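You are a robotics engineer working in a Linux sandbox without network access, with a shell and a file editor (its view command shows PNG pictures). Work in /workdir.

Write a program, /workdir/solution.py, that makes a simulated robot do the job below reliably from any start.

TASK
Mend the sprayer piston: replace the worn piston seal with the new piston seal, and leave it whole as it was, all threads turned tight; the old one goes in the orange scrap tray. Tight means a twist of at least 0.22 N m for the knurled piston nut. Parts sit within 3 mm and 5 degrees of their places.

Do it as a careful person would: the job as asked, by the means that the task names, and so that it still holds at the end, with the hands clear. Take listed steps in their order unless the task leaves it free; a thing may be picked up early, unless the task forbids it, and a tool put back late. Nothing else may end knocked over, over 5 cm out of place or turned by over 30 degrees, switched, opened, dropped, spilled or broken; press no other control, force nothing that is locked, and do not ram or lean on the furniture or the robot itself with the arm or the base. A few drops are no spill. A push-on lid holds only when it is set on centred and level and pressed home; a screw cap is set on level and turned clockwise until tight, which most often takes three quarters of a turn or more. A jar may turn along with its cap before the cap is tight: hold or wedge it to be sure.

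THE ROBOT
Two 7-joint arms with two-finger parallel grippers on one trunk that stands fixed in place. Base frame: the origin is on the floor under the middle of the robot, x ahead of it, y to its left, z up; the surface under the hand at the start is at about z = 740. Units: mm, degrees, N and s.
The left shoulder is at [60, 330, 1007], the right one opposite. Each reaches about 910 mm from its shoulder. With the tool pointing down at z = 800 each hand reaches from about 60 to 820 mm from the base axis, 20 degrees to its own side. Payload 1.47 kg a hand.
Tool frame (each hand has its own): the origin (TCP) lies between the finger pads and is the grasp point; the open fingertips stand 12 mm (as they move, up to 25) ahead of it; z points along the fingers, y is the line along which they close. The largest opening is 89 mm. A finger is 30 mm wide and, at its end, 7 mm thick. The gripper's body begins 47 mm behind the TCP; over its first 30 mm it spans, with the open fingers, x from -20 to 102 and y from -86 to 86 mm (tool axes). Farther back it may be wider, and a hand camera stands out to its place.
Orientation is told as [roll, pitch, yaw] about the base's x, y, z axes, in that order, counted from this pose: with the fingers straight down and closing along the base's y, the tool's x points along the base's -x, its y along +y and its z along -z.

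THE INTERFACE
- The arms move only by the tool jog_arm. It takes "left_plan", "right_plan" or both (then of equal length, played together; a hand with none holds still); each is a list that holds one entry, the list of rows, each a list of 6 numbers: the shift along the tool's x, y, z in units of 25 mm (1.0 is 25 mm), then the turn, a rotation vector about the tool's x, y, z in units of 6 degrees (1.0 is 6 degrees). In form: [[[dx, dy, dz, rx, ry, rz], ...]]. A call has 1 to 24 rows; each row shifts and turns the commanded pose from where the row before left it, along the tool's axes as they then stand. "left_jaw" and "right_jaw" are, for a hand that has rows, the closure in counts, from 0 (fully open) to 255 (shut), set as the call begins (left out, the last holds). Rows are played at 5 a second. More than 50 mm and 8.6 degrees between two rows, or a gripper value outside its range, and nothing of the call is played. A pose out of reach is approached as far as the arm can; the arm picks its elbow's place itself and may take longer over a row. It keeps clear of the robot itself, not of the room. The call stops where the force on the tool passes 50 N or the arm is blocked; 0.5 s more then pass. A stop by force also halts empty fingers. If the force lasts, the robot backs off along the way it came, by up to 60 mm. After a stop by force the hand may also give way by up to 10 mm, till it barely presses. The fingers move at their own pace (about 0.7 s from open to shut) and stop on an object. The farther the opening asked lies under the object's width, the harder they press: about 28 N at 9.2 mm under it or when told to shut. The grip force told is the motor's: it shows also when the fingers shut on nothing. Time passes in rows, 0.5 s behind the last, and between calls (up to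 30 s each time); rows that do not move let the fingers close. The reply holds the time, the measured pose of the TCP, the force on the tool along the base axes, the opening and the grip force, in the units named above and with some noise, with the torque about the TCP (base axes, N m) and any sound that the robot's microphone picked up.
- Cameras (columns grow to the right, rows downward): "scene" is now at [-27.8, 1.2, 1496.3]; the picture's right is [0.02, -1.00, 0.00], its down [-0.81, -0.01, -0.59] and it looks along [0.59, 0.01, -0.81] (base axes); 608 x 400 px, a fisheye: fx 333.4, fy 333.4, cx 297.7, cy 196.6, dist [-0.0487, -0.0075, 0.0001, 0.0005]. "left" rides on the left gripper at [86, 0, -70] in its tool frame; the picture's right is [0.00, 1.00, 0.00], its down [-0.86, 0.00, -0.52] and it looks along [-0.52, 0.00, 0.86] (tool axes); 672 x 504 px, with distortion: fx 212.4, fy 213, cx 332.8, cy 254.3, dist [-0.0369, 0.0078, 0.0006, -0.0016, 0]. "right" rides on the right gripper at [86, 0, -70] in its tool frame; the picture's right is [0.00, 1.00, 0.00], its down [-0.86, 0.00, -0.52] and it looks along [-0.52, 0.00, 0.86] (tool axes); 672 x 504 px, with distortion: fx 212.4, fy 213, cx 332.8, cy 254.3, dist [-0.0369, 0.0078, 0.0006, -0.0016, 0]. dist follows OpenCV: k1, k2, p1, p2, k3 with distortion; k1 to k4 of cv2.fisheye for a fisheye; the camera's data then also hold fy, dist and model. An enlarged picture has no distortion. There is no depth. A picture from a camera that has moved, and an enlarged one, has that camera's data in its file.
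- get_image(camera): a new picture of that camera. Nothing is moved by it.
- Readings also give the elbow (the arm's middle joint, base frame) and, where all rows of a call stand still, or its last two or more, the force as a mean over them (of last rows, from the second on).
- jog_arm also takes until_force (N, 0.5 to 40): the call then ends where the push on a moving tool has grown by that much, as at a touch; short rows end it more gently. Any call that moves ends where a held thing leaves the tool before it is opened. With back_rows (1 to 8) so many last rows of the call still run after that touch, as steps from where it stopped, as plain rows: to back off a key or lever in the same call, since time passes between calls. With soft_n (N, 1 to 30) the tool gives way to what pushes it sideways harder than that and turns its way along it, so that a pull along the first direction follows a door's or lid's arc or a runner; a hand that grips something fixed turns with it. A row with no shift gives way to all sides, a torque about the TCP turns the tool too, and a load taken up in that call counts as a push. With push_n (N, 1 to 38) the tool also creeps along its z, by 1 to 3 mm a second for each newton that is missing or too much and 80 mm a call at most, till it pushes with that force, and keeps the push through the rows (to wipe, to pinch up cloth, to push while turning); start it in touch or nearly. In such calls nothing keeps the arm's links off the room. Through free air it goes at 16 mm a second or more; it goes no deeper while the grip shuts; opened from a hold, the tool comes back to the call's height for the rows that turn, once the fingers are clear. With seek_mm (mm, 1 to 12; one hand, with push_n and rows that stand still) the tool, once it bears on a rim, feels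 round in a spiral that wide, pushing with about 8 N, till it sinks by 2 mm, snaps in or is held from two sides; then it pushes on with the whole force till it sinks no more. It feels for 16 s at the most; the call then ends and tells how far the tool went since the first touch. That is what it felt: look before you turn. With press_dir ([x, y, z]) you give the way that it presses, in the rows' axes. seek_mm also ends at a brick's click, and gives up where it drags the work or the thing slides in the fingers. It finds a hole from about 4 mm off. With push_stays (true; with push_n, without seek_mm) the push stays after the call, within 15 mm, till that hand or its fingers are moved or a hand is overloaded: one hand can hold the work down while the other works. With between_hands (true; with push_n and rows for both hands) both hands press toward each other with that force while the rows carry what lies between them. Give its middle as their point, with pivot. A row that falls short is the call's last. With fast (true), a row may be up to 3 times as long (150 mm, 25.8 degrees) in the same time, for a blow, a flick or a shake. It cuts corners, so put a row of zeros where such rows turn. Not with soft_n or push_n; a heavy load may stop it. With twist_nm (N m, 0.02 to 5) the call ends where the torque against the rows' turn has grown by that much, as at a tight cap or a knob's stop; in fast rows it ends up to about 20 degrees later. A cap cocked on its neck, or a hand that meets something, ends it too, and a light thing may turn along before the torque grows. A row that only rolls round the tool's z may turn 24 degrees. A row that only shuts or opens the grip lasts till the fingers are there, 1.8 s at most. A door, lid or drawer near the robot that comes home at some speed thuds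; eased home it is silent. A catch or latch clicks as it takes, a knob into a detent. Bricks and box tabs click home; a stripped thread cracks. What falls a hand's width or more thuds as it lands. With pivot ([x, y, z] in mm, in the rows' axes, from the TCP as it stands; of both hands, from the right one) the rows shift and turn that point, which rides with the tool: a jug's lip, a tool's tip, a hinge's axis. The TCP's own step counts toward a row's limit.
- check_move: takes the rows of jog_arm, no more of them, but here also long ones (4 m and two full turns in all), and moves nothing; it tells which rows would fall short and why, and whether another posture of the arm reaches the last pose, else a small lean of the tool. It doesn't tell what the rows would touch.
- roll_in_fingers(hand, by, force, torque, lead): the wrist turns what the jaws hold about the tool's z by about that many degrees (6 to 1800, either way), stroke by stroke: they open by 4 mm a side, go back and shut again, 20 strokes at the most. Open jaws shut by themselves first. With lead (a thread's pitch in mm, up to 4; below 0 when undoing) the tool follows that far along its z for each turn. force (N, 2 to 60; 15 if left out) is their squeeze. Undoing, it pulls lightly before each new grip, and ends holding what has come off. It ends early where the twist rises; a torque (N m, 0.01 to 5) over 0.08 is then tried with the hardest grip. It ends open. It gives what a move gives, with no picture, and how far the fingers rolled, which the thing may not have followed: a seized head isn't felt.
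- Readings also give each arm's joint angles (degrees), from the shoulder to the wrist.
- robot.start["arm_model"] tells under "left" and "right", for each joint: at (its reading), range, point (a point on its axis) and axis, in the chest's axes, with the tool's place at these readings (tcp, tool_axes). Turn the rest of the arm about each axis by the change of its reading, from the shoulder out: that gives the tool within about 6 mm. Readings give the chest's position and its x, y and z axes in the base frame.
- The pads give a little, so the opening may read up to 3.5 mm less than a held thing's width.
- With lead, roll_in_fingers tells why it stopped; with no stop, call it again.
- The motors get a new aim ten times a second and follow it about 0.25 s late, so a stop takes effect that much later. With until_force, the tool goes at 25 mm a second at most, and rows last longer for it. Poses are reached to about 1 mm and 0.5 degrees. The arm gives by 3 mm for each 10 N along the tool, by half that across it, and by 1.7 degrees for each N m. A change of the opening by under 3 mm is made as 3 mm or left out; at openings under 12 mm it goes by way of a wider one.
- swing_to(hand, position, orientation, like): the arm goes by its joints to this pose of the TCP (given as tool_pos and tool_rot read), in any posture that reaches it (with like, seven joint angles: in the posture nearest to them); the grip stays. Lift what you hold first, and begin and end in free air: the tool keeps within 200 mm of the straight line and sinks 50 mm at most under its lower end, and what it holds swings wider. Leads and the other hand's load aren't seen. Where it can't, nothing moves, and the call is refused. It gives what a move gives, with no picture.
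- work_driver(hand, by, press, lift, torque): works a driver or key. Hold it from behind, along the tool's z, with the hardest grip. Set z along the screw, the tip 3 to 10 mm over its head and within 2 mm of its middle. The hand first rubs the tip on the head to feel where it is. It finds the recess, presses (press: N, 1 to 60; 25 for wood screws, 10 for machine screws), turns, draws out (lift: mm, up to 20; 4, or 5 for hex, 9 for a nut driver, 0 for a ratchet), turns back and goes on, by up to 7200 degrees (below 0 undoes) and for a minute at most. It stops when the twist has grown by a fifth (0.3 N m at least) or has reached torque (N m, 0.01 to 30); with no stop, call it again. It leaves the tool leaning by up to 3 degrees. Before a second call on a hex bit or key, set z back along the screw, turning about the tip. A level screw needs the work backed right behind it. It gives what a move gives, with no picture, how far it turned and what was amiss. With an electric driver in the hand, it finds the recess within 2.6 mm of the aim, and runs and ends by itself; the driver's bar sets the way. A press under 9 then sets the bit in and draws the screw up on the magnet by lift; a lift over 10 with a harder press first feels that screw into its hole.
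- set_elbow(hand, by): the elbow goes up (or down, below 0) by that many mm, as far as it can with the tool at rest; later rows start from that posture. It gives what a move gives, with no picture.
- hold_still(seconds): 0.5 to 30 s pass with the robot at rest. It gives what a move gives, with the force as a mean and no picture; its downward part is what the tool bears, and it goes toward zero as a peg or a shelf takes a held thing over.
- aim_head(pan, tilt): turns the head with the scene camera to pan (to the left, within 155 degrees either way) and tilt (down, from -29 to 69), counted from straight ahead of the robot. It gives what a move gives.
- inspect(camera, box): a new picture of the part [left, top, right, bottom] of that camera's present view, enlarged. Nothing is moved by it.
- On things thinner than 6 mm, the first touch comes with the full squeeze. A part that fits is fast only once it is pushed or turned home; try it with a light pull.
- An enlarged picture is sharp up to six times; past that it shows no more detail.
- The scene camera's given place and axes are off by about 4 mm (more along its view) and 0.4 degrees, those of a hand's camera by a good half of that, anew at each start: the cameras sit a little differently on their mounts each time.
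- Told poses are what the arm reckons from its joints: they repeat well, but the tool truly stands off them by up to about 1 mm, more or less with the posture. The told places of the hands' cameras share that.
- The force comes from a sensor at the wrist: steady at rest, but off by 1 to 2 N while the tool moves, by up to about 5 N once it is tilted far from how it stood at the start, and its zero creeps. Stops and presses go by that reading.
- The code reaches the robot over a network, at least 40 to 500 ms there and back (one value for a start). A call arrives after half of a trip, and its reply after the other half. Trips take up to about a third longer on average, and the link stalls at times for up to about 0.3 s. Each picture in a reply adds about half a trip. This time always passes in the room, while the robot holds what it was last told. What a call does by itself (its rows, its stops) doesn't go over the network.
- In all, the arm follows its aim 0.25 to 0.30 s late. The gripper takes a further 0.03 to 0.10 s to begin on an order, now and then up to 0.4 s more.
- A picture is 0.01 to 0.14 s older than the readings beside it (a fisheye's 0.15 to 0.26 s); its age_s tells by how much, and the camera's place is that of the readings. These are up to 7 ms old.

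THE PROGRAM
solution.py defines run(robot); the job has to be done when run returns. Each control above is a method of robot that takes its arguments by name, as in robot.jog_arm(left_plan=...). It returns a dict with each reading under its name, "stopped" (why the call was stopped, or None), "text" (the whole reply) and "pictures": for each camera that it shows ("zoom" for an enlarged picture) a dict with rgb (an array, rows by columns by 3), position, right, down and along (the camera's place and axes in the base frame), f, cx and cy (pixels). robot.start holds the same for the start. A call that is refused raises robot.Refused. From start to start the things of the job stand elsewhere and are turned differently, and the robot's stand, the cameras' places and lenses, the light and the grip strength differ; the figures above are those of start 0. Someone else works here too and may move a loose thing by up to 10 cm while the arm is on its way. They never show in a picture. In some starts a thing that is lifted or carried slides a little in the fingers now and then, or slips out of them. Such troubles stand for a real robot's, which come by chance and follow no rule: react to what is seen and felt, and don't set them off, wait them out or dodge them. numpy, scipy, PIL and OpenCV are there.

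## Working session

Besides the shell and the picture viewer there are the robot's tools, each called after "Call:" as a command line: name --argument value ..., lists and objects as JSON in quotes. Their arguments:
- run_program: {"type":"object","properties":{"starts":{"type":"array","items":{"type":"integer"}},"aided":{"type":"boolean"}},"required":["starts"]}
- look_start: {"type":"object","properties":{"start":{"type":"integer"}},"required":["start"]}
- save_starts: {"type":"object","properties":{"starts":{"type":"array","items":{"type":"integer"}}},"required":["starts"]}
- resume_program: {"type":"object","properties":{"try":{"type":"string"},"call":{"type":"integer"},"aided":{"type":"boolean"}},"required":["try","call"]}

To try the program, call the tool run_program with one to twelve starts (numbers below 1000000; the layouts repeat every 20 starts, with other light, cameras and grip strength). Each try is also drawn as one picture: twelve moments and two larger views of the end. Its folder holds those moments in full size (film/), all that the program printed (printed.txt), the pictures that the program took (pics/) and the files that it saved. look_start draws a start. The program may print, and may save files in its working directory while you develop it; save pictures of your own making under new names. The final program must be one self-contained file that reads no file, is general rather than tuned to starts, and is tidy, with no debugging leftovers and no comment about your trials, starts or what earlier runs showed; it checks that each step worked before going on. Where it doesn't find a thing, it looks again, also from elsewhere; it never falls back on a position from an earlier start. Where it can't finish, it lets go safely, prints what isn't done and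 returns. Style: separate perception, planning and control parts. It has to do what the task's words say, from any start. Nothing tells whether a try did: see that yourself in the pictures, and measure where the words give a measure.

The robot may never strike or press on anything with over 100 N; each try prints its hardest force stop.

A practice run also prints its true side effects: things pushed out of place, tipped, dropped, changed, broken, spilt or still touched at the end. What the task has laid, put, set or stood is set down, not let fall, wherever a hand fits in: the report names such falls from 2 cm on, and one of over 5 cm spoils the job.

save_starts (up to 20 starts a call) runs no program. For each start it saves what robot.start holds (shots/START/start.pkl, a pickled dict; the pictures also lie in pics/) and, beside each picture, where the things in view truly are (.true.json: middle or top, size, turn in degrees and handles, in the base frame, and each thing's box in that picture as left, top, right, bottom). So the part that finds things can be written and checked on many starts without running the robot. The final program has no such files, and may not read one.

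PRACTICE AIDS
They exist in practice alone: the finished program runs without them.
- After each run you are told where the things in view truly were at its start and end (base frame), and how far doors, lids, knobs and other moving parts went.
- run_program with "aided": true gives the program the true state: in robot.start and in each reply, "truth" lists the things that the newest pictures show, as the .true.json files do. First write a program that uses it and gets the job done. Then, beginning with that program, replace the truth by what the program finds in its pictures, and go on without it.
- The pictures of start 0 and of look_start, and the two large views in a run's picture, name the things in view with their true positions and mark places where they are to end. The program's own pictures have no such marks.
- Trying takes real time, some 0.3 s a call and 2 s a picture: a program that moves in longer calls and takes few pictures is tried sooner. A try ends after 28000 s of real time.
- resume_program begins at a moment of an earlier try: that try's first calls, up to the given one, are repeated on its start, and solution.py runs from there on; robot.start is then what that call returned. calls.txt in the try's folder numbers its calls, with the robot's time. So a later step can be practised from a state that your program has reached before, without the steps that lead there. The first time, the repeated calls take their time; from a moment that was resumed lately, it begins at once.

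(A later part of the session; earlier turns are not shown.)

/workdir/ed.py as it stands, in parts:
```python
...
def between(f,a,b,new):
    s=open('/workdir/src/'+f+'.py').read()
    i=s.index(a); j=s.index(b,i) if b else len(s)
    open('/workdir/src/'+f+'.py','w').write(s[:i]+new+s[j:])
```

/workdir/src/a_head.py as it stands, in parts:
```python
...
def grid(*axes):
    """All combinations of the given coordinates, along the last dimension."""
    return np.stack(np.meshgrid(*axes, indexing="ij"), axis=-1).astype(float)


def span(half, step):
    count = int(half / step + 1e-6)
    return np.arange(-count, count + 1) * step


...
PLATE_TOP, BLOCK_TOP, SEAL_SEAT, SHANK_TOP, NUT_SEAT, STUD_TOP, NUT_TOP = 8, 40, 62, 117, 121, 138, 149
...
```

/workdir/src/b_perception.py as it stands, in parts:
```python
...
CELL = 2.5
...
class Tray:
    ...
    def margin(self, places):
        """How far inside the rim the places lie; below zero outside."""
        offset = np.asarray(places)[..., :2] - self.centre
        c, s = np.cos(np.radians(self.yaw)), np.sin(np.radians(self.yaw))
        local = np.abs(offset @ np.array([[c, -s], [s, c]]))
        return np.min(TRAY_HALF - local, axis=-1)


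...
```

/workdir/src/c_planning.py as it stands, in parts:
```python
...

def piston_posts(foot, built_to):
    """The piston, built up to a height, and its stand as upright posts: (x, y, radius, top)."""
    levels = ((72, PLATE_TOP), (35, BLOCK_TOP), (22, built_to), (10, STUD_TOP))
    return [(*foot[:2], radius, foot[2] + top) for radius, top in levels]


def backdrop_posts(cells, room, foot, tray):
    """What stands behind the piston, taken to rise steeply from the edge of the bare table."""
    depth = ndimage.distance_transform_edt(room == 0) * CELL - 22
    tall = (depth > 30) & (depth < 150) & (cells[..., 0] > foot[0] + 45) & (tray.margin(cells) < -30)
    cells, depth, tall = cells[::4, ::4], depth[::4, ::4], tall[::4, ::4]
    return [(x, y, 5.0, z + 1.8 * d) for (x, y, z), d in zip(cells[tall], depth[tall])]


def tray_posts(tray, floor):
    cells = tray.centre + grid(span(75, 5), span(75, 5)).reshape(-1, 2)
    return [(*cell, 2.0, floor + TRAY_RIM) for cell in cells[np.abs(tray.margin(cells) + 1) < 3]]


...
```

```bash
cd /workdir && cat src/e_job.py src/z_debug.py; cat t6.py; cat ed.py; cat plib.py; cat build.sh
```

```text
# ---------------------------------------------------------------------------------------------
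# The job
# ---------------------------------------------------------------------------------------------

TRIES = 6
TIGHT, AIMED_TWIST = 0.22, 0.36
WORK_AREA = np.array([540.0, 0.0, TABLE_Z])


@dataclass(eq=False)
class Part:
    shape: Shape
    seat: float                # the height of its underside on the piston, over the table
    on_rod: bool = True
    place: np.ndarray = None   # where its underside was last known to lie, once off the rod


class Repair:
    def __init__(self, robot):
        self.robot = robot
        self.arms = {side: Arm(robot, side) for side in SIGN}
        self.active = None     # the arm that is out over the table
        self.fitter = None     # the arm that works on the piston
        self.foot = None       # where the piston's axis meets the table
        self.tray = None
        self.table = None      # cells of the table and the bare room around each
        self.backdrop = []     # posts for the tall things behind the piston
        self.spoilt = []       # places that turned out not to be bare
        self.worn, self.new = Part(WORN_SEAL, SEAL_SEAT), Part(NEW_SEAL, SEAL_SEAT, on_rod=False)
        heights = np.cumsum([SEAL_SEAT + NEW_SEAL.height] + [shape.height for shape in PACKING])
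        self.packing = [Part(shape, float(seat)) for shape, seat in zip(PACKING, heights)]
        self.nut = Part(NUT, NUT_SEAT)
        self.parts = [self.worn, self.new, *self.packing, self.nut]

    def steps(self):
        """What is to be done, in order: (words, action, arguments)."""
        return [("find the piston, the new seal and the tray", self.survey, ()),
                ("take the nut off", self.set_aside, (self.nut,)),
                *[(f"take the {part.shape.name} off", self.set_aside, (part,)) for part in self.packing[::-1]],
                ("lay the worn seal in the scrap tray", self.scrap, (self.worn,)),
                *[(f"put the {part.shape.name} on", self.fit, (part,)) for part in [self.new, *self.packing]],
                ("start the nut on its thread", self.fit, (self.nut,)),
                ("turn the nut tight", self.tighten, ()),
                ("check the finished piston", self.check_piston, ())]

    # --- Looking -------------------------------------------------------------------------------

    def use(self, side):
        """The arm of a side, with the other one out of its way."""
        if self.active and self.active.side != side:
            self.active.rest()
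        self.active = self.arms.get(side)
        return self.active

    def head_views(self):
        """Views of the work from the head, with the arms out of the way."""
        self.use(None)
        for pan, tilt in ((0, 52), (22, 50), (-22, 50), (0, 40)):
            self.robot.aim_head(pan=pan, tilt=tilt)
            yield View(self.robot.inspect(camera="scene", box=[145, 95, 455, 325])["pictures"]["zoom"])

    def search_views(self, last_place):
        """Views in which to look for a thing: from over its last place, from the head, from all round."""
        if last_place is not None and self.active and in_reach(self.active.side, last_place):
            self.active.travel(last_place, easy_yaw(self.active.side, last_place))
            yield self.active.look()
        yield next(self.head_views())
        for offset, turn in (((0, 0), 120), ((-60, 170), 0), ((-60, -170), 0), ((-170, 0), 110)):
            place = self.foot[:2] + offset
            side = self.fitter.side if in_reach(self.fitter.side, place) else nearer_side(place)
            if in_reach(side, place):
                self.use(side).travel(place, easy_yaw(side, place) + SIGN[side] * turn)
                yield self.active.look()
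        yield from self.head_views()

    def sight(self, view, part, centre, reach):
        """Where a view shows a loose part on the table or in the tray, or None."""
        others = [other.place for other in self.parts if other is not part and other.place is not None]
        sightings = find(view, part.shape, point(centre, self.foot[2]), reach)
        if self.tray and distance(self.tray.centre, centre) < reach + 60:
            in_tray = find(view, part.shape, point(self.tray.centre, self.foot[2] + TRAY_FLOOR), 45)
            sightings = [s for s in in_tray if self.tray.margin(s.place) > 10] \
                + [s for s in sightings if self.tray.margin(s.place) <= 10]
        sightings = [s for s in sightings if distance(s.place, self.foot) > 40
                     and all(distance(s.place, other) > 20 for other in others)
                     and any(in_reach(side, s.place) for side in SIGN)]
        return max(sightings, key=lambda s: s.score).place if sightings else None

    def search(self, part):
        for view in self.search_views(part.place):
            place = self.sight(view, part, self.foot, 380)
            if place is not None:
                part.place = place
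                return
        raise Unfinished(f"the {part.shape.name} is nowhere to be seen within reach")

    def search_tray(self):
        for view in self.search_views(self.tray and self.tray.centre):
            self.tray = find_tray(view, self.foot, 380)
            if self.tray:
                return
        raise Unfinished("the scrap tray is nowhere to be seen")

    def survey(self):
        for arm in self.arms.values():
            arm.unwind()
        for view in self.head_views():
            for sighting in find(view, PISTON, WORK_AREA, 380)[:1]:
                if in_reach(nearer_side(sighting.place), sighting.place) and self.measure_piston(sighting.place):
                    view.eye += self.foot - sighting.place
                    self.table = table_room(view, self.foot)
                    self.tray = find_tray(view, self.foot, 380)
                    self.new.place = self.sight(view, self.new, self.foot, 380)
                    if self.tray is None:
                        self.search_tray()
                    self.backdrop = backdrop_posts(*self.table, self.foot, self.tray)
                    if self.new.place is None:
                        self.search(self.new)
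                    return
            self.use(None)
        raise Unfinished("the piston is nowhere to be seen within reach")

    def measure_piston(self, guess):
        """Find the axis from two opposite looks, in which the camera's error cancels, and feel the top."""
        arm = self.fitter = self.use("left" if in_reach("left", guess) else "right")
        arm.set_opening(60)
        places = []
        for turn in (0, 180):
            arm.travel(places[0] if places else guess, easy_yaw(arm.side, guess) + SIGN[arm.side] * turn,
                       TRAVEL_Z + 15)
            places += [sighting.place for sighting in find(arm.look(), PISTON, guess, 40)[:1]]
        if len(places) < 2:
            return False
        self.foot = np.mean(places, axis=0)
        top = self.feel_nut_top()
        if top is None or abs(top - NUT_TOP - TABLE_Z) > 12:
            return False
        self.foot[2] = top - NUT_TOP
        return True

    def feel_nut_top(self):
        """The height of the nut's top, felt with the shut fingers, or None."""
        arm = self.fitter
        arm.set_opening(0)
        arm.move(self.foot + (NUT_TOP + TIP_AHEAD + 17) * UP, easy_yaw(arm.side, self.foot))
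        touched = arm.feel(self.foot + (NUT_TOP + TIP_AHEAD - 14) * UP, force=3, step=2)
        top = arm.position[2] - TIP_AHEAD
        arm.move(point(self.foot, TRAVEL_Z))
        return top if touched else None

    # --- Moving loose parts --------------------------------------------------------------------

    def posts(self, without, place):
        """What the hand has to keep clear of at a place, but for one part."""
        built_to = max([SEAL_SEAT] + [part.seat + part.shape.height for part in self.parts if part.on_rod])
        backdrop = [post for post in self.backdrop if distance(post, place) > 55]
        loose = [(*part.place[:2], part.shape.radius, part.place[2] + part.shape.height)
                 for part in self.parts if part is not without and part.place is not None]
        return piston_posts(self.foot, built_to) + tray_posts(self.tray, self.foot[2]) + loose + backdrop

    def pick(self, part, side):
        """Pick a loose part up, with the hand of a side if that reaches it."""
        blocked, opening = [], 2 * part.shape.radius + 18
        for _ in range(TRIES + 2):
            arm = self.use(side if in_reach(side, part.place) else nearer_side(part.place))
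            yaw = grasp_yaw(arm.side, part.place + grip_depth(part.shape) * UP, opening,
                            self.posts(part, part.place), blocked)
            arm.set_opening(opening)
            arm.travel(part.place, yaw)
            arm.move(point(part.place, self.foot[2] + 115))
            place = self.sight(arm.look(), part, part.place, 120)
            if place is None:
                self.search(part)
                continue
            shift, part.place = distance(place, part.place), place
            if shift > 10:
                continue
            arm.move(point(place, arm.aim[2]))
            if arm.feel(place + grip_depth(part.shape) * UP, step=5):
                blocked.append(yaw)
            elif arm.grip(part.shape):
                arm.load, part.place = part.shape, None
                return
            else:
                arm.release(opening)
        raise Unfinished(f"the {part.shape.name} could not be picked up")

    def lay_down(self, arm, part, place):
        """Lower the held part from above a place until it rests there, and let go. Tells whether it did."""
        goal = place + grip_depth(part.shape) * UP
        arm.move(point(place, self.foot[2] + 85))
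        touched = arm.feel(goal + 12 * UP, step=5) or arm.feel(goal - 8 * UP, force=4, step=2)
        if not touched or arm.position[2] > goal[2] + 9:
            return False
        arm.release(2 * part.shape.radius + 12)
        part.place = np.array(place)
        return True

    def park(self, arm, part, sides):
        """Set the held part down on bare table where the arms of `sides` reach it."""
        for _ in range(TRIES):
            taken = [(other.place, 85) for other in self.parts if other.place is not None]
            taken += [(self.tray.centre, 120)] + [(place, 50) for place in self.spoilt]
            place = parking_place(*self.table, self.foot, sides, taken)
            arm.travel(place, grasp_yaw(arm.side, place + grip_depth(part.shape) * UP, 62, self.posts(part, place)))
            if is_bare(arm.look(), place) and self.lay_down(arm, part, place):
                return
            self.spoilt.append(place)
        raise Unfinished(f"no bare place was found for the {part.shape.name}")

    def take(self, part, side):
        """Get a part into the hand of a side, by way of the table if only the other one reaches it."""
        for _ in range(TRIES):
            if self.arms[side].load:
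                return self.arms[side]
            if self.active and self.active.load:
                self.park(self.active, part, (side, self.active.side))
            elif part.on_rod:
                self.take_off(part)
            else:
                self.pick(part, side)
        raise Unfinished(f"the {side} hand cannot get hold of the {part.shape.name}")

    def carry(self, part, attempt):
        """Repeat an attempt at moving a part until it works, finding the part again if it slips out."""
        for _ in range(TRIES):
            try:
                if attempt(part):
                    return
            except Slipped:
                self.find_dropped(part)
        raise Unfinished(f"the {part.shape.name} could not be put in its place")

    def find_dropped(self, part):
        arm = self.active
        below = point(arm.position, self.foot[2])
        arm.release(62)
        part.on_rod, part.place = False, None
        if distance(below, self.foot) < 30:
            arm.travel(self.foot, easy_yaw(arm.side, self.foot))
            seat = STUD_TOP - 5 if part is self.nut else part.seat
            part.on_rod = bool(find(arm.look(), part.shape, self.foot + seat * UP, 5))
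        if not part.on_rod:
            part.place = below
            self.search(part)

    def set_aside(self, part):
        def attempt(part):
            self.park(self.take(part, self.fitter.side), part, (self.fitter.side,))
            return True

        self.carry(part, attempt)

    def scrap(self, part):
        def attempt(part):
            side = self.fitter.side
            if not in_reach(side, tray_spot(side, self.tray)):
                side = nearer_side(self.tray.centre)
            if not in_reach(side, tray_spot(side, self.tray)):
                raise Unfinished("the scrap tray is out of reach")
            arm = self.take(part, side)
            place = point(tray_spot(side, self.tray), self.foot[2] + TRAY_FLOOR)
            arm.travel(place, grasp_yaw(side, place + grip_depth(part.shape) * UP, 56, self.posts(part, place)))
            for height in (TRAVEL_Z, self.foot[2] + 110):
                arm.move(point(place, height))
                tray = find_tray(arm.look(), point(place, self.foot[2]), 120)
                if tray is None:
                    self.park(arm, part, (side,))
                    self.search_tray()
                    return False
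                self.tray = tray
                if distance(tray_spot(side, tray), place) > 10:
                    return False
            return self.lay_down(arm, part, place) and self.lies_in_tray(arm, part)

        self.carry(part, attempt)

    def lies_in_tray(self, arm, part):
        arm.travel(part.place, arm.yaw)
        view = arm.look()
        self.tray = find_tray(view, point(part.place, self.foot[2]), 120) or self.tray
        place = self.sight(view, part, part.place, 120)
        if place is None:
            self.search(part)
        else:
            part.place = place
        return self.tray.margin(part.place) > 15

    # --- Work on the piston --------------------------------------------------------------------

    def over_rod(self, part, height):
        """Where the TCP is when a part is held on the axis with its underside at a height."""
        return self.foot + (height + grip_depth(part.shape)) * UP

    def take_off(self, part):
        """Lift the topmost part off the rod."""
        arm = self.use(self.fitter.side)
        if part is self.nut:
            self.unscrew()
        else:
            arm.set_opening(60)
            arm.travel(self.foot, easy_yaw(arm.side, self.foot))
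            if arm.feel(self.over_rod(part, part.seat), step=5):
                raise Unfinished(f"the hand cannot get down to the {part.shape.name}")
            arm.settle(self.over_rod(part, part.seat))
            if not arm.grip(part.shape):
                raise Unfinished(f"the {part.shape.name} is not where it belongs on the rod")
        offset = (self.foot + part.seat * UP - arm.position) @ arm.axes
        arm.load, part.on_rod = part.shape, False
        if arm.feel(self.over_rod(part, STUD_TOP + 6), force=25, step=5):
            part.on_rod = True
            arm.release(60)
            return
        arm.move(point(self.foot, TRAVEL_Z))
        if part is not self.nut:
            arm.note_camera_error(offset)

    def unscrew(self):
        """Turn the nut until it comes along with a light pull. It ends in the fingers."""
        arm = self.fitter
        low, high = stroke_ends(arm.side, self.foot)
        arm.set_opening(60)
        arm.travel(self.foot, low)
        if arm.feel(self.over_rod(self.nut, self.nut.seat)):
            raise Unfinished("the hand cannot get down to the nut")
        arm.settle(self.over_rod(self.nut, self.nut.seat))
        arm.aim = self.over_rod(self.nut, self.nut.seat)
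        for stroke in range(16):
            if not arm.screw(self.foot, high) or not arm.holds(NUT):
                raise Unfinished("the nut does not turn")
            if arm.aim[2] > self.over_rod(self.nut, STUD_TOP - 7)[2] and arm.comes_along():
                return
            arm.wind_back(low)
        raise Unfinished("the nut does not come off")

    def fit(self, part):
        """Put a part on the rod."""
        def attempt(part):
            arm = self.take(part, self.fitter.side)
            arm.travel(self.foot, easy_yaw(arm.side, self.foot))
            offset, sighting = arm.look_at_load()
            if sighting.edges < 0.6 or sighting.tilt > 2.5 or abs(offset[0]) > 6 \
                    or abs(offset[2] - grip_depth(part.shape)) > 3:
                self.park(arm, part, (arm.side,))
                return False
            return self.start_nut(offset) if part is self.nut else self.slide_on(part, offset)

        self.carry(part, attempt)

    def slide_on(self, part, offset):
        """Slide the held ring, whose underside is at `offset` in the hand, down to its seat."""
        arm = self.fitter
        level = self.foot - arm.aim_axes @ offset       # the TCP for a ring on the axis, at table height
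        arm.move(level + (STUD_TOP + 8) * UP)
        if arm.feel(level + (SHANK_TOP + 7) * UP, force=6):
            return False
        arm.settle(level + (SHANK_TOP + 7) * UP)
        arm.feel(level + (part.seat - 4) * UP, force=8)
        if arm.position[2] - level[2] > part.seat + 2.5:
            arm.play([STILL] * 4, push_n=10, seek_mm=4)
            arm.resync()
        if abs(arm.position[2] - level[2] - part.seat) > 2.5:
            arm.feel(point(arm.aim, level[2] + STUD_TOP + 6), force=25, step=5)
            return False
        arm.release(60)
        part.on_rod = True
        return True

    def start_nut(self, offset):
        """Set the held nut on the stud and turn it until a light pull no longer lifts it."""
        arm = self.fitter
        low, high = stroke_ends(arm.side, self.foot)
        arm.play(arm.rows_to(arm.aim, high, turn=23))
        level = self.foot - arm.aim_axes @ offset
        arm.move(level + (STUD_TOP + 4) * UP)
        arm.settle(level + (STUD_TOP + 4) * UP)
        arm.feel(level + (STUD_TOP - 10) * UP, force=4, step=1.5)
        if arm.position[2] - level[2] > STUD_TOP - 3.5:
            arm.play([STILL] * 4, push_n=6, seek_mm=3)
            arm.resync()
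        if abs(arm.position[2] - level[2] - STUD_TOP + 6) > 2.5:
            arm.move(point(arm.aim, TRAVEL_Z))
            return False
        arm.load, self.nut.on_rod = None, True
        arm.release(52)
        arm.settle(self.over_rod(self.nut, STUD_TOP - 5))
        arm.aim = self.over_rod(self.nut, STUD_TOP - 5)
        for stroke in range(5):
            arm.screw(self.foot, low, press=0.6)
            if stroke >= 1:
                if not arm.comes_along():
                    return True
                arm.play(arm.rows_to(self.over_rod(self.nut, STUD_TOP - 6)))
            arm.wind_back(high)
        raise Unfinished("the nut does not take on the thread")

    def tighten(self):
        """Run the nut down, then turn it by small steps until it bears the aimed twist."""
        arm = self.fitter
        low, high = stroke_ends(arm.side, self.foot)
        for _ in range(16):
            arm.wind_back(high)
            lowest = self.over_rod(self.nut, NUT_SEAT + 1)[2]
            if arm.aim[2] < lowest:
                arm.play(arm.rows_to(point(self.foot, lowest)))
            if arm.screw(self.foot, low, twist_nm=0.15):
                continue
            for _ in range(14):
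                if arm.yaw < low - 15:
                    break
                arm.play(arm.rows_to(point(self.foot, arm.aim[2]), arm.yaw - 2.5) + [STILL] * 3)
                if arm.twist > AIMED_TWIST - 0.04 and arm.steady_twist() > AIMED_TWIST:
                    arm.release(60)
                    return
        raise Unfinished("the nut does not get tight")

    def check_piston(self):
        arm = self.fitter
        arm.travel(self.foot, easy_yaw(arm.side, self.foot), TRAVEL_Z + 15)
        if not find(arm.look(), PISTON, self.foot, 5):
            raise Unfinished("the piston does not look whole")
        top = self.feel_nut_top()
        if top is None or abs(top - self.foot[2] - NUT_TOP) > 1.5:
            raise Unfinished("the nut does not sit at its height")

    def clear_away(self):
        """Set down whatever is still held, let go, and take the hands away."""
        arm = self.active
        if arm is None:
            return
        try:
            if arm.load:
                held = next(part for part in self.parts
                            if part.shape is arm.load and not part.on_rod and part.place is None)
                self.park(arm, held, (arm.side,))
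        except (Unfinished, Slipped, self.robot.Refused) as trouble:
            print(f"The held part could not be set down: {trouble}")
        if not arm.load:
            arm.release(max(arm.opening, 56))
        arm.rest()


def run(robot):
    repair = Repair(robot)
    steps = repair.steps()
    try:
        while steps:
            _, action, arguments = steps[0]
            action(*arguments)
            steps.pop(0)
        print("The piston is whole on its new seal, the nut is tight and the worn seal is in the scrap tray.")
    except (Unfinished, robot.Refused) as trouble:
        print(f"Stopped: {trouble}. Not done: {'; '.join(words for words, _, _ in steps)}.")
    try:
        repair.clear_away()
    except (Unfinished, Slipped, robot.Refused) as trouble:
        print(f"The hands are not clear: {trouble}.")


# ---- development logging only ----
import time as _time, traceback as _tb, sys as _sys
_LOG=open('log.txt','w',buffering=1); _T0=_time.time()
def log(*a): print(*a,file=_LOG)
class _Spy:
    def __init__(s,r): s._r=r; s.start=r.start; s.Refused=r.Refused; s.n=0; s.seen={}
    def __getattr__(s,name):
        f=getattr(s._r,name)
        def call(**k):
            who=[fr.name for fr in _tb.extract_stack()[-6:-1] if fr.name not in('play','call','wrapped','attempt','carry','run','_run','<module>')]
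            try: r=f(**k)
            except s._r.Refused as e: log('REFUSED',name,e); raise
            s.n+=1
            h='right' if ('right_plan' in k or 'right' in (k.get('hand'),k.get('camera'))) else 'left'
            o={a:b for a,b in k.items() if not a.endswith(('_plan','like','box','camera','hand'))}
            ex=[l for l in r['text'].split('\n') if any(w in l for w in('reach','sound','felt','sank','went','thud','click','crack'))]
            if name in('get_image','inspect','aim_head'): log(s.n,r.get('time'),name,k.get('camera'),'/'.join(who[-3:]))
            else: log(s.n,r['time'],'/'.join(who[-3:]),h[0],r[h+'_tool_pos'],r[h+'_tool_rot'],'F',r[h+'_force'],'Tz',r[h+'_torque'][2],'w',r[h+'_gripper_width'],r[h+'_finger_force'],'j',round(r[h+'_joint angles'][0]),round(r[h+'_joint angles'][6]),*[f'{a.split("_")[0]}={b}' for a,b in o.items() if 'jaw' not in a],(r['stopped'] or '')[:110],*ex)
            for t in r.get('truth',[]):
                if 'centre' in t and any(w in t['name'] for w in('piston','ring','gland','tray')):
                    pass
            if r.get('truth') and name in('get_image','inspect'):
                log('      TRUE',*['%s%s t%s'%(t['name'][:5],[int(x) for x in t['centre']],t.get('tilt')) for t in r['truth'] if 'centre' in t and any(w in t['name'] for w in('piston','ring','gland','tray'))])
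            return r
        return call
def _trace(name,show):
    owner,attr=(globals(),name) if '.' not in name else (globals()[name.split('.')[0]],name.split('.')[1])
    f=owner[attr] if isinstance(owner,dict) else getattr(owner,attr)
    def wrapped(*a,**k):
        r=f(*a,**k); log('   >>',attr,show(r,*a)); return r
    if isinstance(owner,dict): owner[attr]=wrapped
    else: setattr(owner,attr,wrapped)
_s=lambda s:'%s e%.2f c%.2f tilt%.1f'%(s.place.round(1),s.edges,s.colour,s.tilt)
_trace('find',lambda r,v,sh,*a:[sh.name[:7]]+[_s(s) for s in r])
_trace('find_tray',lambda r,*a:r)
_trace('is_bare',lambda r,*a:r)
_trace('Arm.look_at_load',lambda r,a:(a.load.name[:7],r[0].round(2).tolist(),_s(r[1]),np.round(a.camera_errors,1).tolist()[-1:]))
_trace('Arm.steady_twist',lambda r,*a:r)
_trace('Arm.comes_along',lambda r,*a:r)
_trace('Repair.measure_piston',lambda r,s,*a:(r,s.foot))
_trace('Repair.feel_nut_top',lambda r,s,*a:r)
_run=run
def run(robot):
    _run(_Spy(robot)); log('END real',_time.time()-_T0)
from plib import *
ims=[]
for d in sorted(glob.glob('runs/009_*')+glob.glob('runs/010_*')):
    T=truth(d); v=view(d+'/pics/006_zoom'); t0=time.time()
    S=point(T['knurled piston nut'],740); s=find(v,PISTON,WORK_AREA,380)[0]; v.eye+=S-s.place
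    cells,room=table_room(v,S); tr=find_tray(v,S,380); N=point(T['new piston seal'],740)
    im=(np.clip(v.read(v.rgb,v.project(cells))*120,0,255)).astype(np.uint8); im[room>=40,1]=200
    taken=[(N,85),(tr.centre,120)]; P=[]
    try:
        for k in range(6):
            p=parking_place(cells,room,S,('left',) if k<5 else ('right','left'),taken); taken.append((p,85)); P.append(p)
    except Unfinished as e: print(e)
    pix=lambda p:tuple(int(x) for x in ((p[:2]-cells[0,0,:2])/CELL)[::-1])
    for k,p in enumerate(P): cv2.circle(im,pix(p),9,(255,255,0) if k<5 else (255,0,255),-1)
    posts=piston_posts(S,62)+[q for q in backdrop_posts(cells,room,S,tr) if distance(q,N)>55]+tray_posts(tr,740)+[(*p[:2],22,768) for p in P[:5]]
    [cv2.circle(im,pix(np.array(q[:2])),1,(255,0,0),-1) for q in backdrop_posts(cells,room,S,tr)]
    side='left' if in_reach('left',N) else 'right'; tcp=N+31.6*UP; yaw=grasp_yaw(side,tcp,62,posts); R=tool_axes(yaw)
    cv2.line(im,pix(N-R[:,1]*73),pix(N+R[:,1]*73),(0,0,0),2); cv2.line(im,pix(N),pix(N+R[:,0]*105),(255,255,255),2)
    ts='left' if in_reach('left',tray_spot('left',tr)) else 'right'; tp=point(tray_spot(ts,tr),775.6); ty=grasp_yaw(ts,tp,56,posts); R=tool_axes(ty)
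    cv2.line(im,pix(tp-R[:,1]*70),pix(tp+R[:,1]*70),(0,0,0),2); cv2.line(im,pix(tp),pix(tp+R[:,0]*105),(255,255,255),2)
    print(d[-2:],side,'yaw %.0f clr %.0f'%(yaw,clearance(tcp,yaw,62,posts)),ts,'yaw %.0f clr %.0f'%(ty,clearance(tp,ty,56,posts)),in_reach(ts,tp),'%.1f'%(time.time()-t0))
    ims.append(im[::-1,::-1][30:-30,20:-20])
tile(ims,5,'v/a.png')
def sub(f,*pairs):
    s=open('/workdir/src/'+f+'.py').read()
    for a,b in pairs:
        assert s.count(a)==1,(f,a,s.count(a))
        s=s.replace(a,b)
    open('/workdir/src/'+f+'.py','w').write(s)
def between(f,a,b,new):
    s=open('/workdir/src/'+f+'.py').read()
    i=s.index(a); j=s.index(b,i) if b else len(s)
    open('/workdir/src/'+f+'.py','w').write(s[:i]+new+s[j:])
import json, glob, numpy as np, cv2, time, os
import camlib
exec(''.join(open('/workdir/src/'+f+'.py').read() for f in ['a_head','b_perception','c_planning','d_control','e_job']))
CAM=np.array([[0,1,0],[-.857,0,-.515],[-.515,0,.857]])
def hand_axes(p):
    A=np.array([p['right'],p['down'],p['along']]); return A.T@CAM
def view(path,loaded=False):
    p=camlib.load(path[:-4] if path.endswith('.png') else path)
    hand=p['position'][2]<1400
    return View(p,hand_axes(p) if hand else None,loaded)
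def overlay(v,shape,s,half=45,size=260):
    px=outline(v,shape,s.place,s.axis,8)[0]
    c=px.mean(0); h=max(half*v.pixels_per_mm(s.place),np.abs(px-c).max()+4); k=size/(2*h)
    M=np.array([[k,0,size/2-k*c[0]],[0,k,size/2-k*c[1]]])
    im=cv2.warpAffine(np.ascontiguousarray(v.picture['rgb']),M,(size,size),flags=cv2.INTER_CUBIC)
    for q in px: 
        u=(q-c)*k+size/2; cv2.circle(im,(int(round(u[0])),int(round(u[1]))),1 if size>300 else 0,(0,255,0),-1)
    return im
def tile(ims,cols,out):
    h=max(i.shape[0] for i in ims); w=max(i.shape[1] for i in ims)
    W=np.zeros((h*((len(ims)+cols-1)//cols),w*cols,3),np.uint8)
    for k,i in enumerate(ims): W[h*(k//cols):h*(k//cols)+i.shape[0],w*(k%cols):w*(k%cols)+i.shape[1]]=i
    cv2.imwrite(out,W[...,::-1])
def truth(d):
    T={}
    for t in json.load(open(d+'/truth.json')): T[t['name']]=np.array(t.get('centre',t.get('top')))
    return T
#!/bin/bash
cd /workdir; cat src/a_head.py src/b_perception.py src/c_planning.py src/d_control.py src/e_job.py > solution.py
for x in "$@"; do cat src/$x.py >> solution.py; done
python3 -m py_compile solution.py && wc -l solution.py
```

```bash
cd /workdir && python3 - <<'E'
from ed import *
between('c_planning','def piston_posts','def tray_posts','''def piston_posts(foot, built_to):
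    """The piston, built up to a height, and its stand as upright posts: (x, y, radius, top)."""
    plate = foot[:2] + grid(span(40, 10), span(60, 10)).reshape(-1, 2)
    levels = ((35, BLOCK_TOP), (22, built_to), (10, STUD_TOP))
    return [(*cell, 4.0, foot[2] + PLATE_TOP) for cell in plate] \\
        + [(*foot[:2], radius, foot[2] + top) for radius, top in levels]


def backdrop_posts(cells, room, foot, tray):
    """What stands behind the piston, taken to rise steeply from the edge of the roomy table."""
    depth = ndimage.distance_transform_edt(room == 0) * CELL
    tall = (depth > 55) & (depth < 170) & (cells[..., 0] > foot[0] + 45) & (tray.margin(cells) < -30)
    cells, depth, tall = cells[::4, ::4], depth[::4, ::4], tall[::4, ::4]
    return [(x, y, 5.0, z + 1.8 * d) for (x, y, z), d in zip(cells[tall], depth[tall])]


''')
E
python3 t6.py
```

```text
20 left yaw 22 clr 17 left yaw 55 clr 9 True 1.4
21 left yaw 36 clr 6 right yaw -91 clr 9 True 1.4
22 left yaw 29 clr 28 left yaw 1 clr 9 True 1.6
23 left yaw 31 clr 24 left yaw 59 clr 7 True 1.3
24 left yaw 40 clr 15 left yaw -14 clr 1 True 1.5
25 left yaw 22 clr 32 left yaw 92 clr 9 True 1.4
26 left yaw 31 clr 85 left yaw 108 clr 8 True 1.4
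27 left yaw 27 clr 23 left yaw 92 clr 6 True 1.7
28 left yaw 25 clr 26 left yaw 3 clr 8 True 1.4
29 left yaw 29 clr 40 left yaw 56 clr 8 True 1.5
30 left yaw 23 clr 27 left yaw 1 clr 9 True 1.4
31 left yaw 35 clr 20 right yaw -33 clr 8 True 1.3
32 left yaw 0 clr 15 right yaw -123 clr 7 True 1.7
33 left yaw 33 clr 19 left yaw 4 clr 5 True 1.4
34 left yaw 44 clr 16 right yaw -28 clr 7 True 1.5
35 left yaw 151 clr 7 left yaw 36 clr 9 True 1.7
36 left yaw 22 clr 35 right yaw -31 clr 7 True 1.4
37 left yaw 39 clr 30 left yaw 47 clr 4 True 1.9
38 right yaw -56 clr 41 right yaw -50 clr 1 True 1.5
39 left yaw 15 clr 37 left yaw -14 clr 5 True 1.4
```

View /workdir/v/a.png

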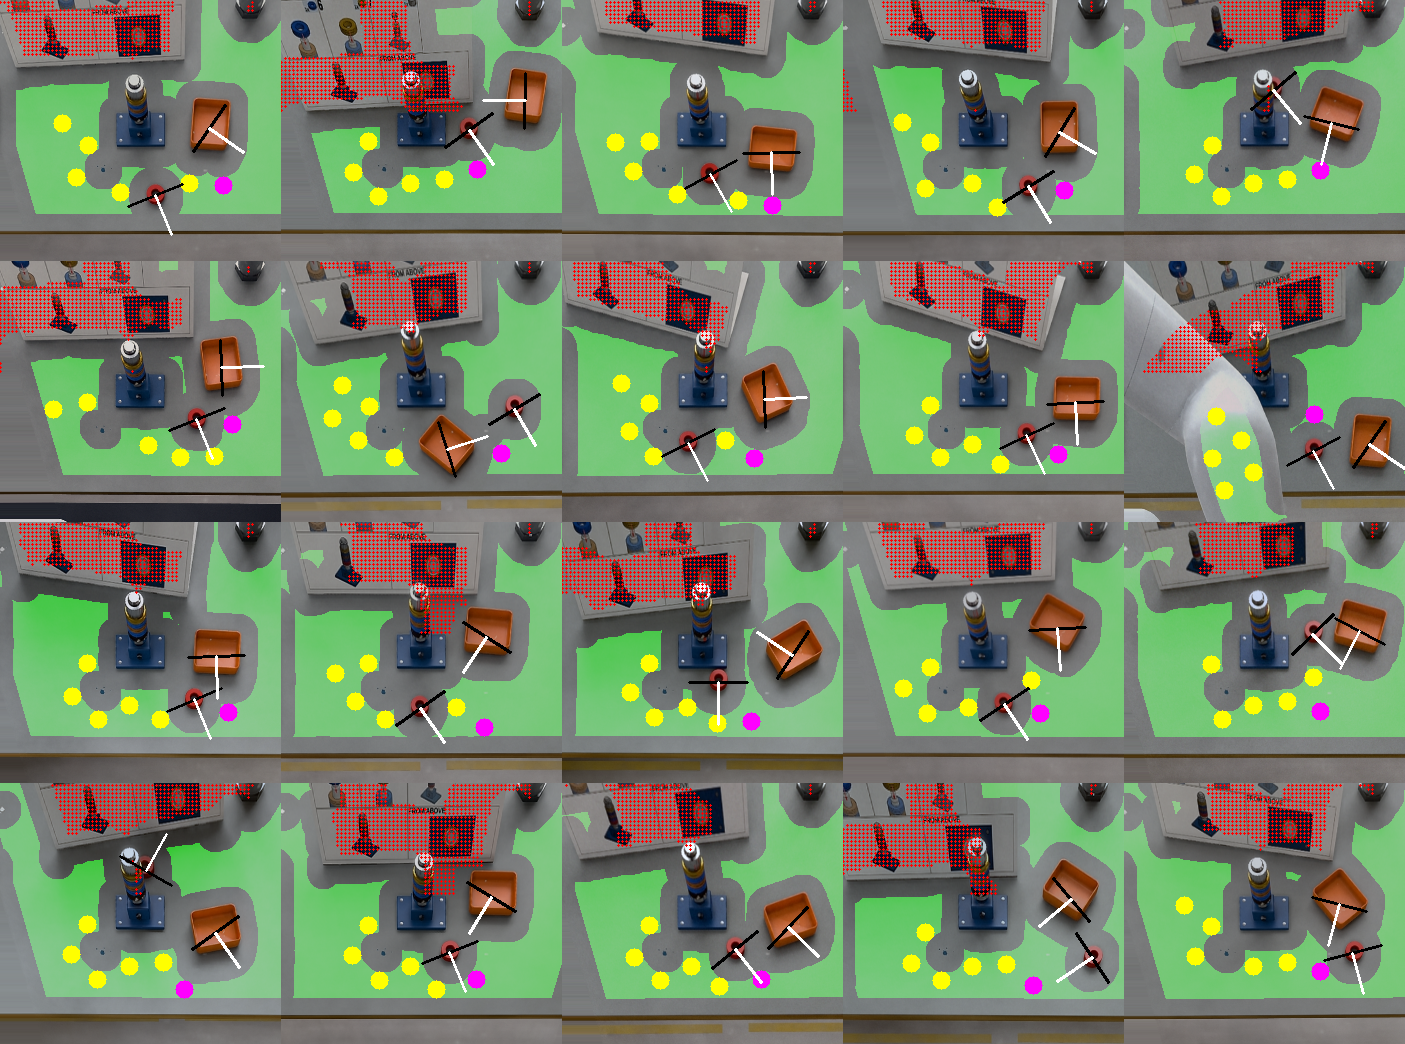

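```bash
cd /workdir && ./build.sh z_debug
```

```text
1169 solution.py
```

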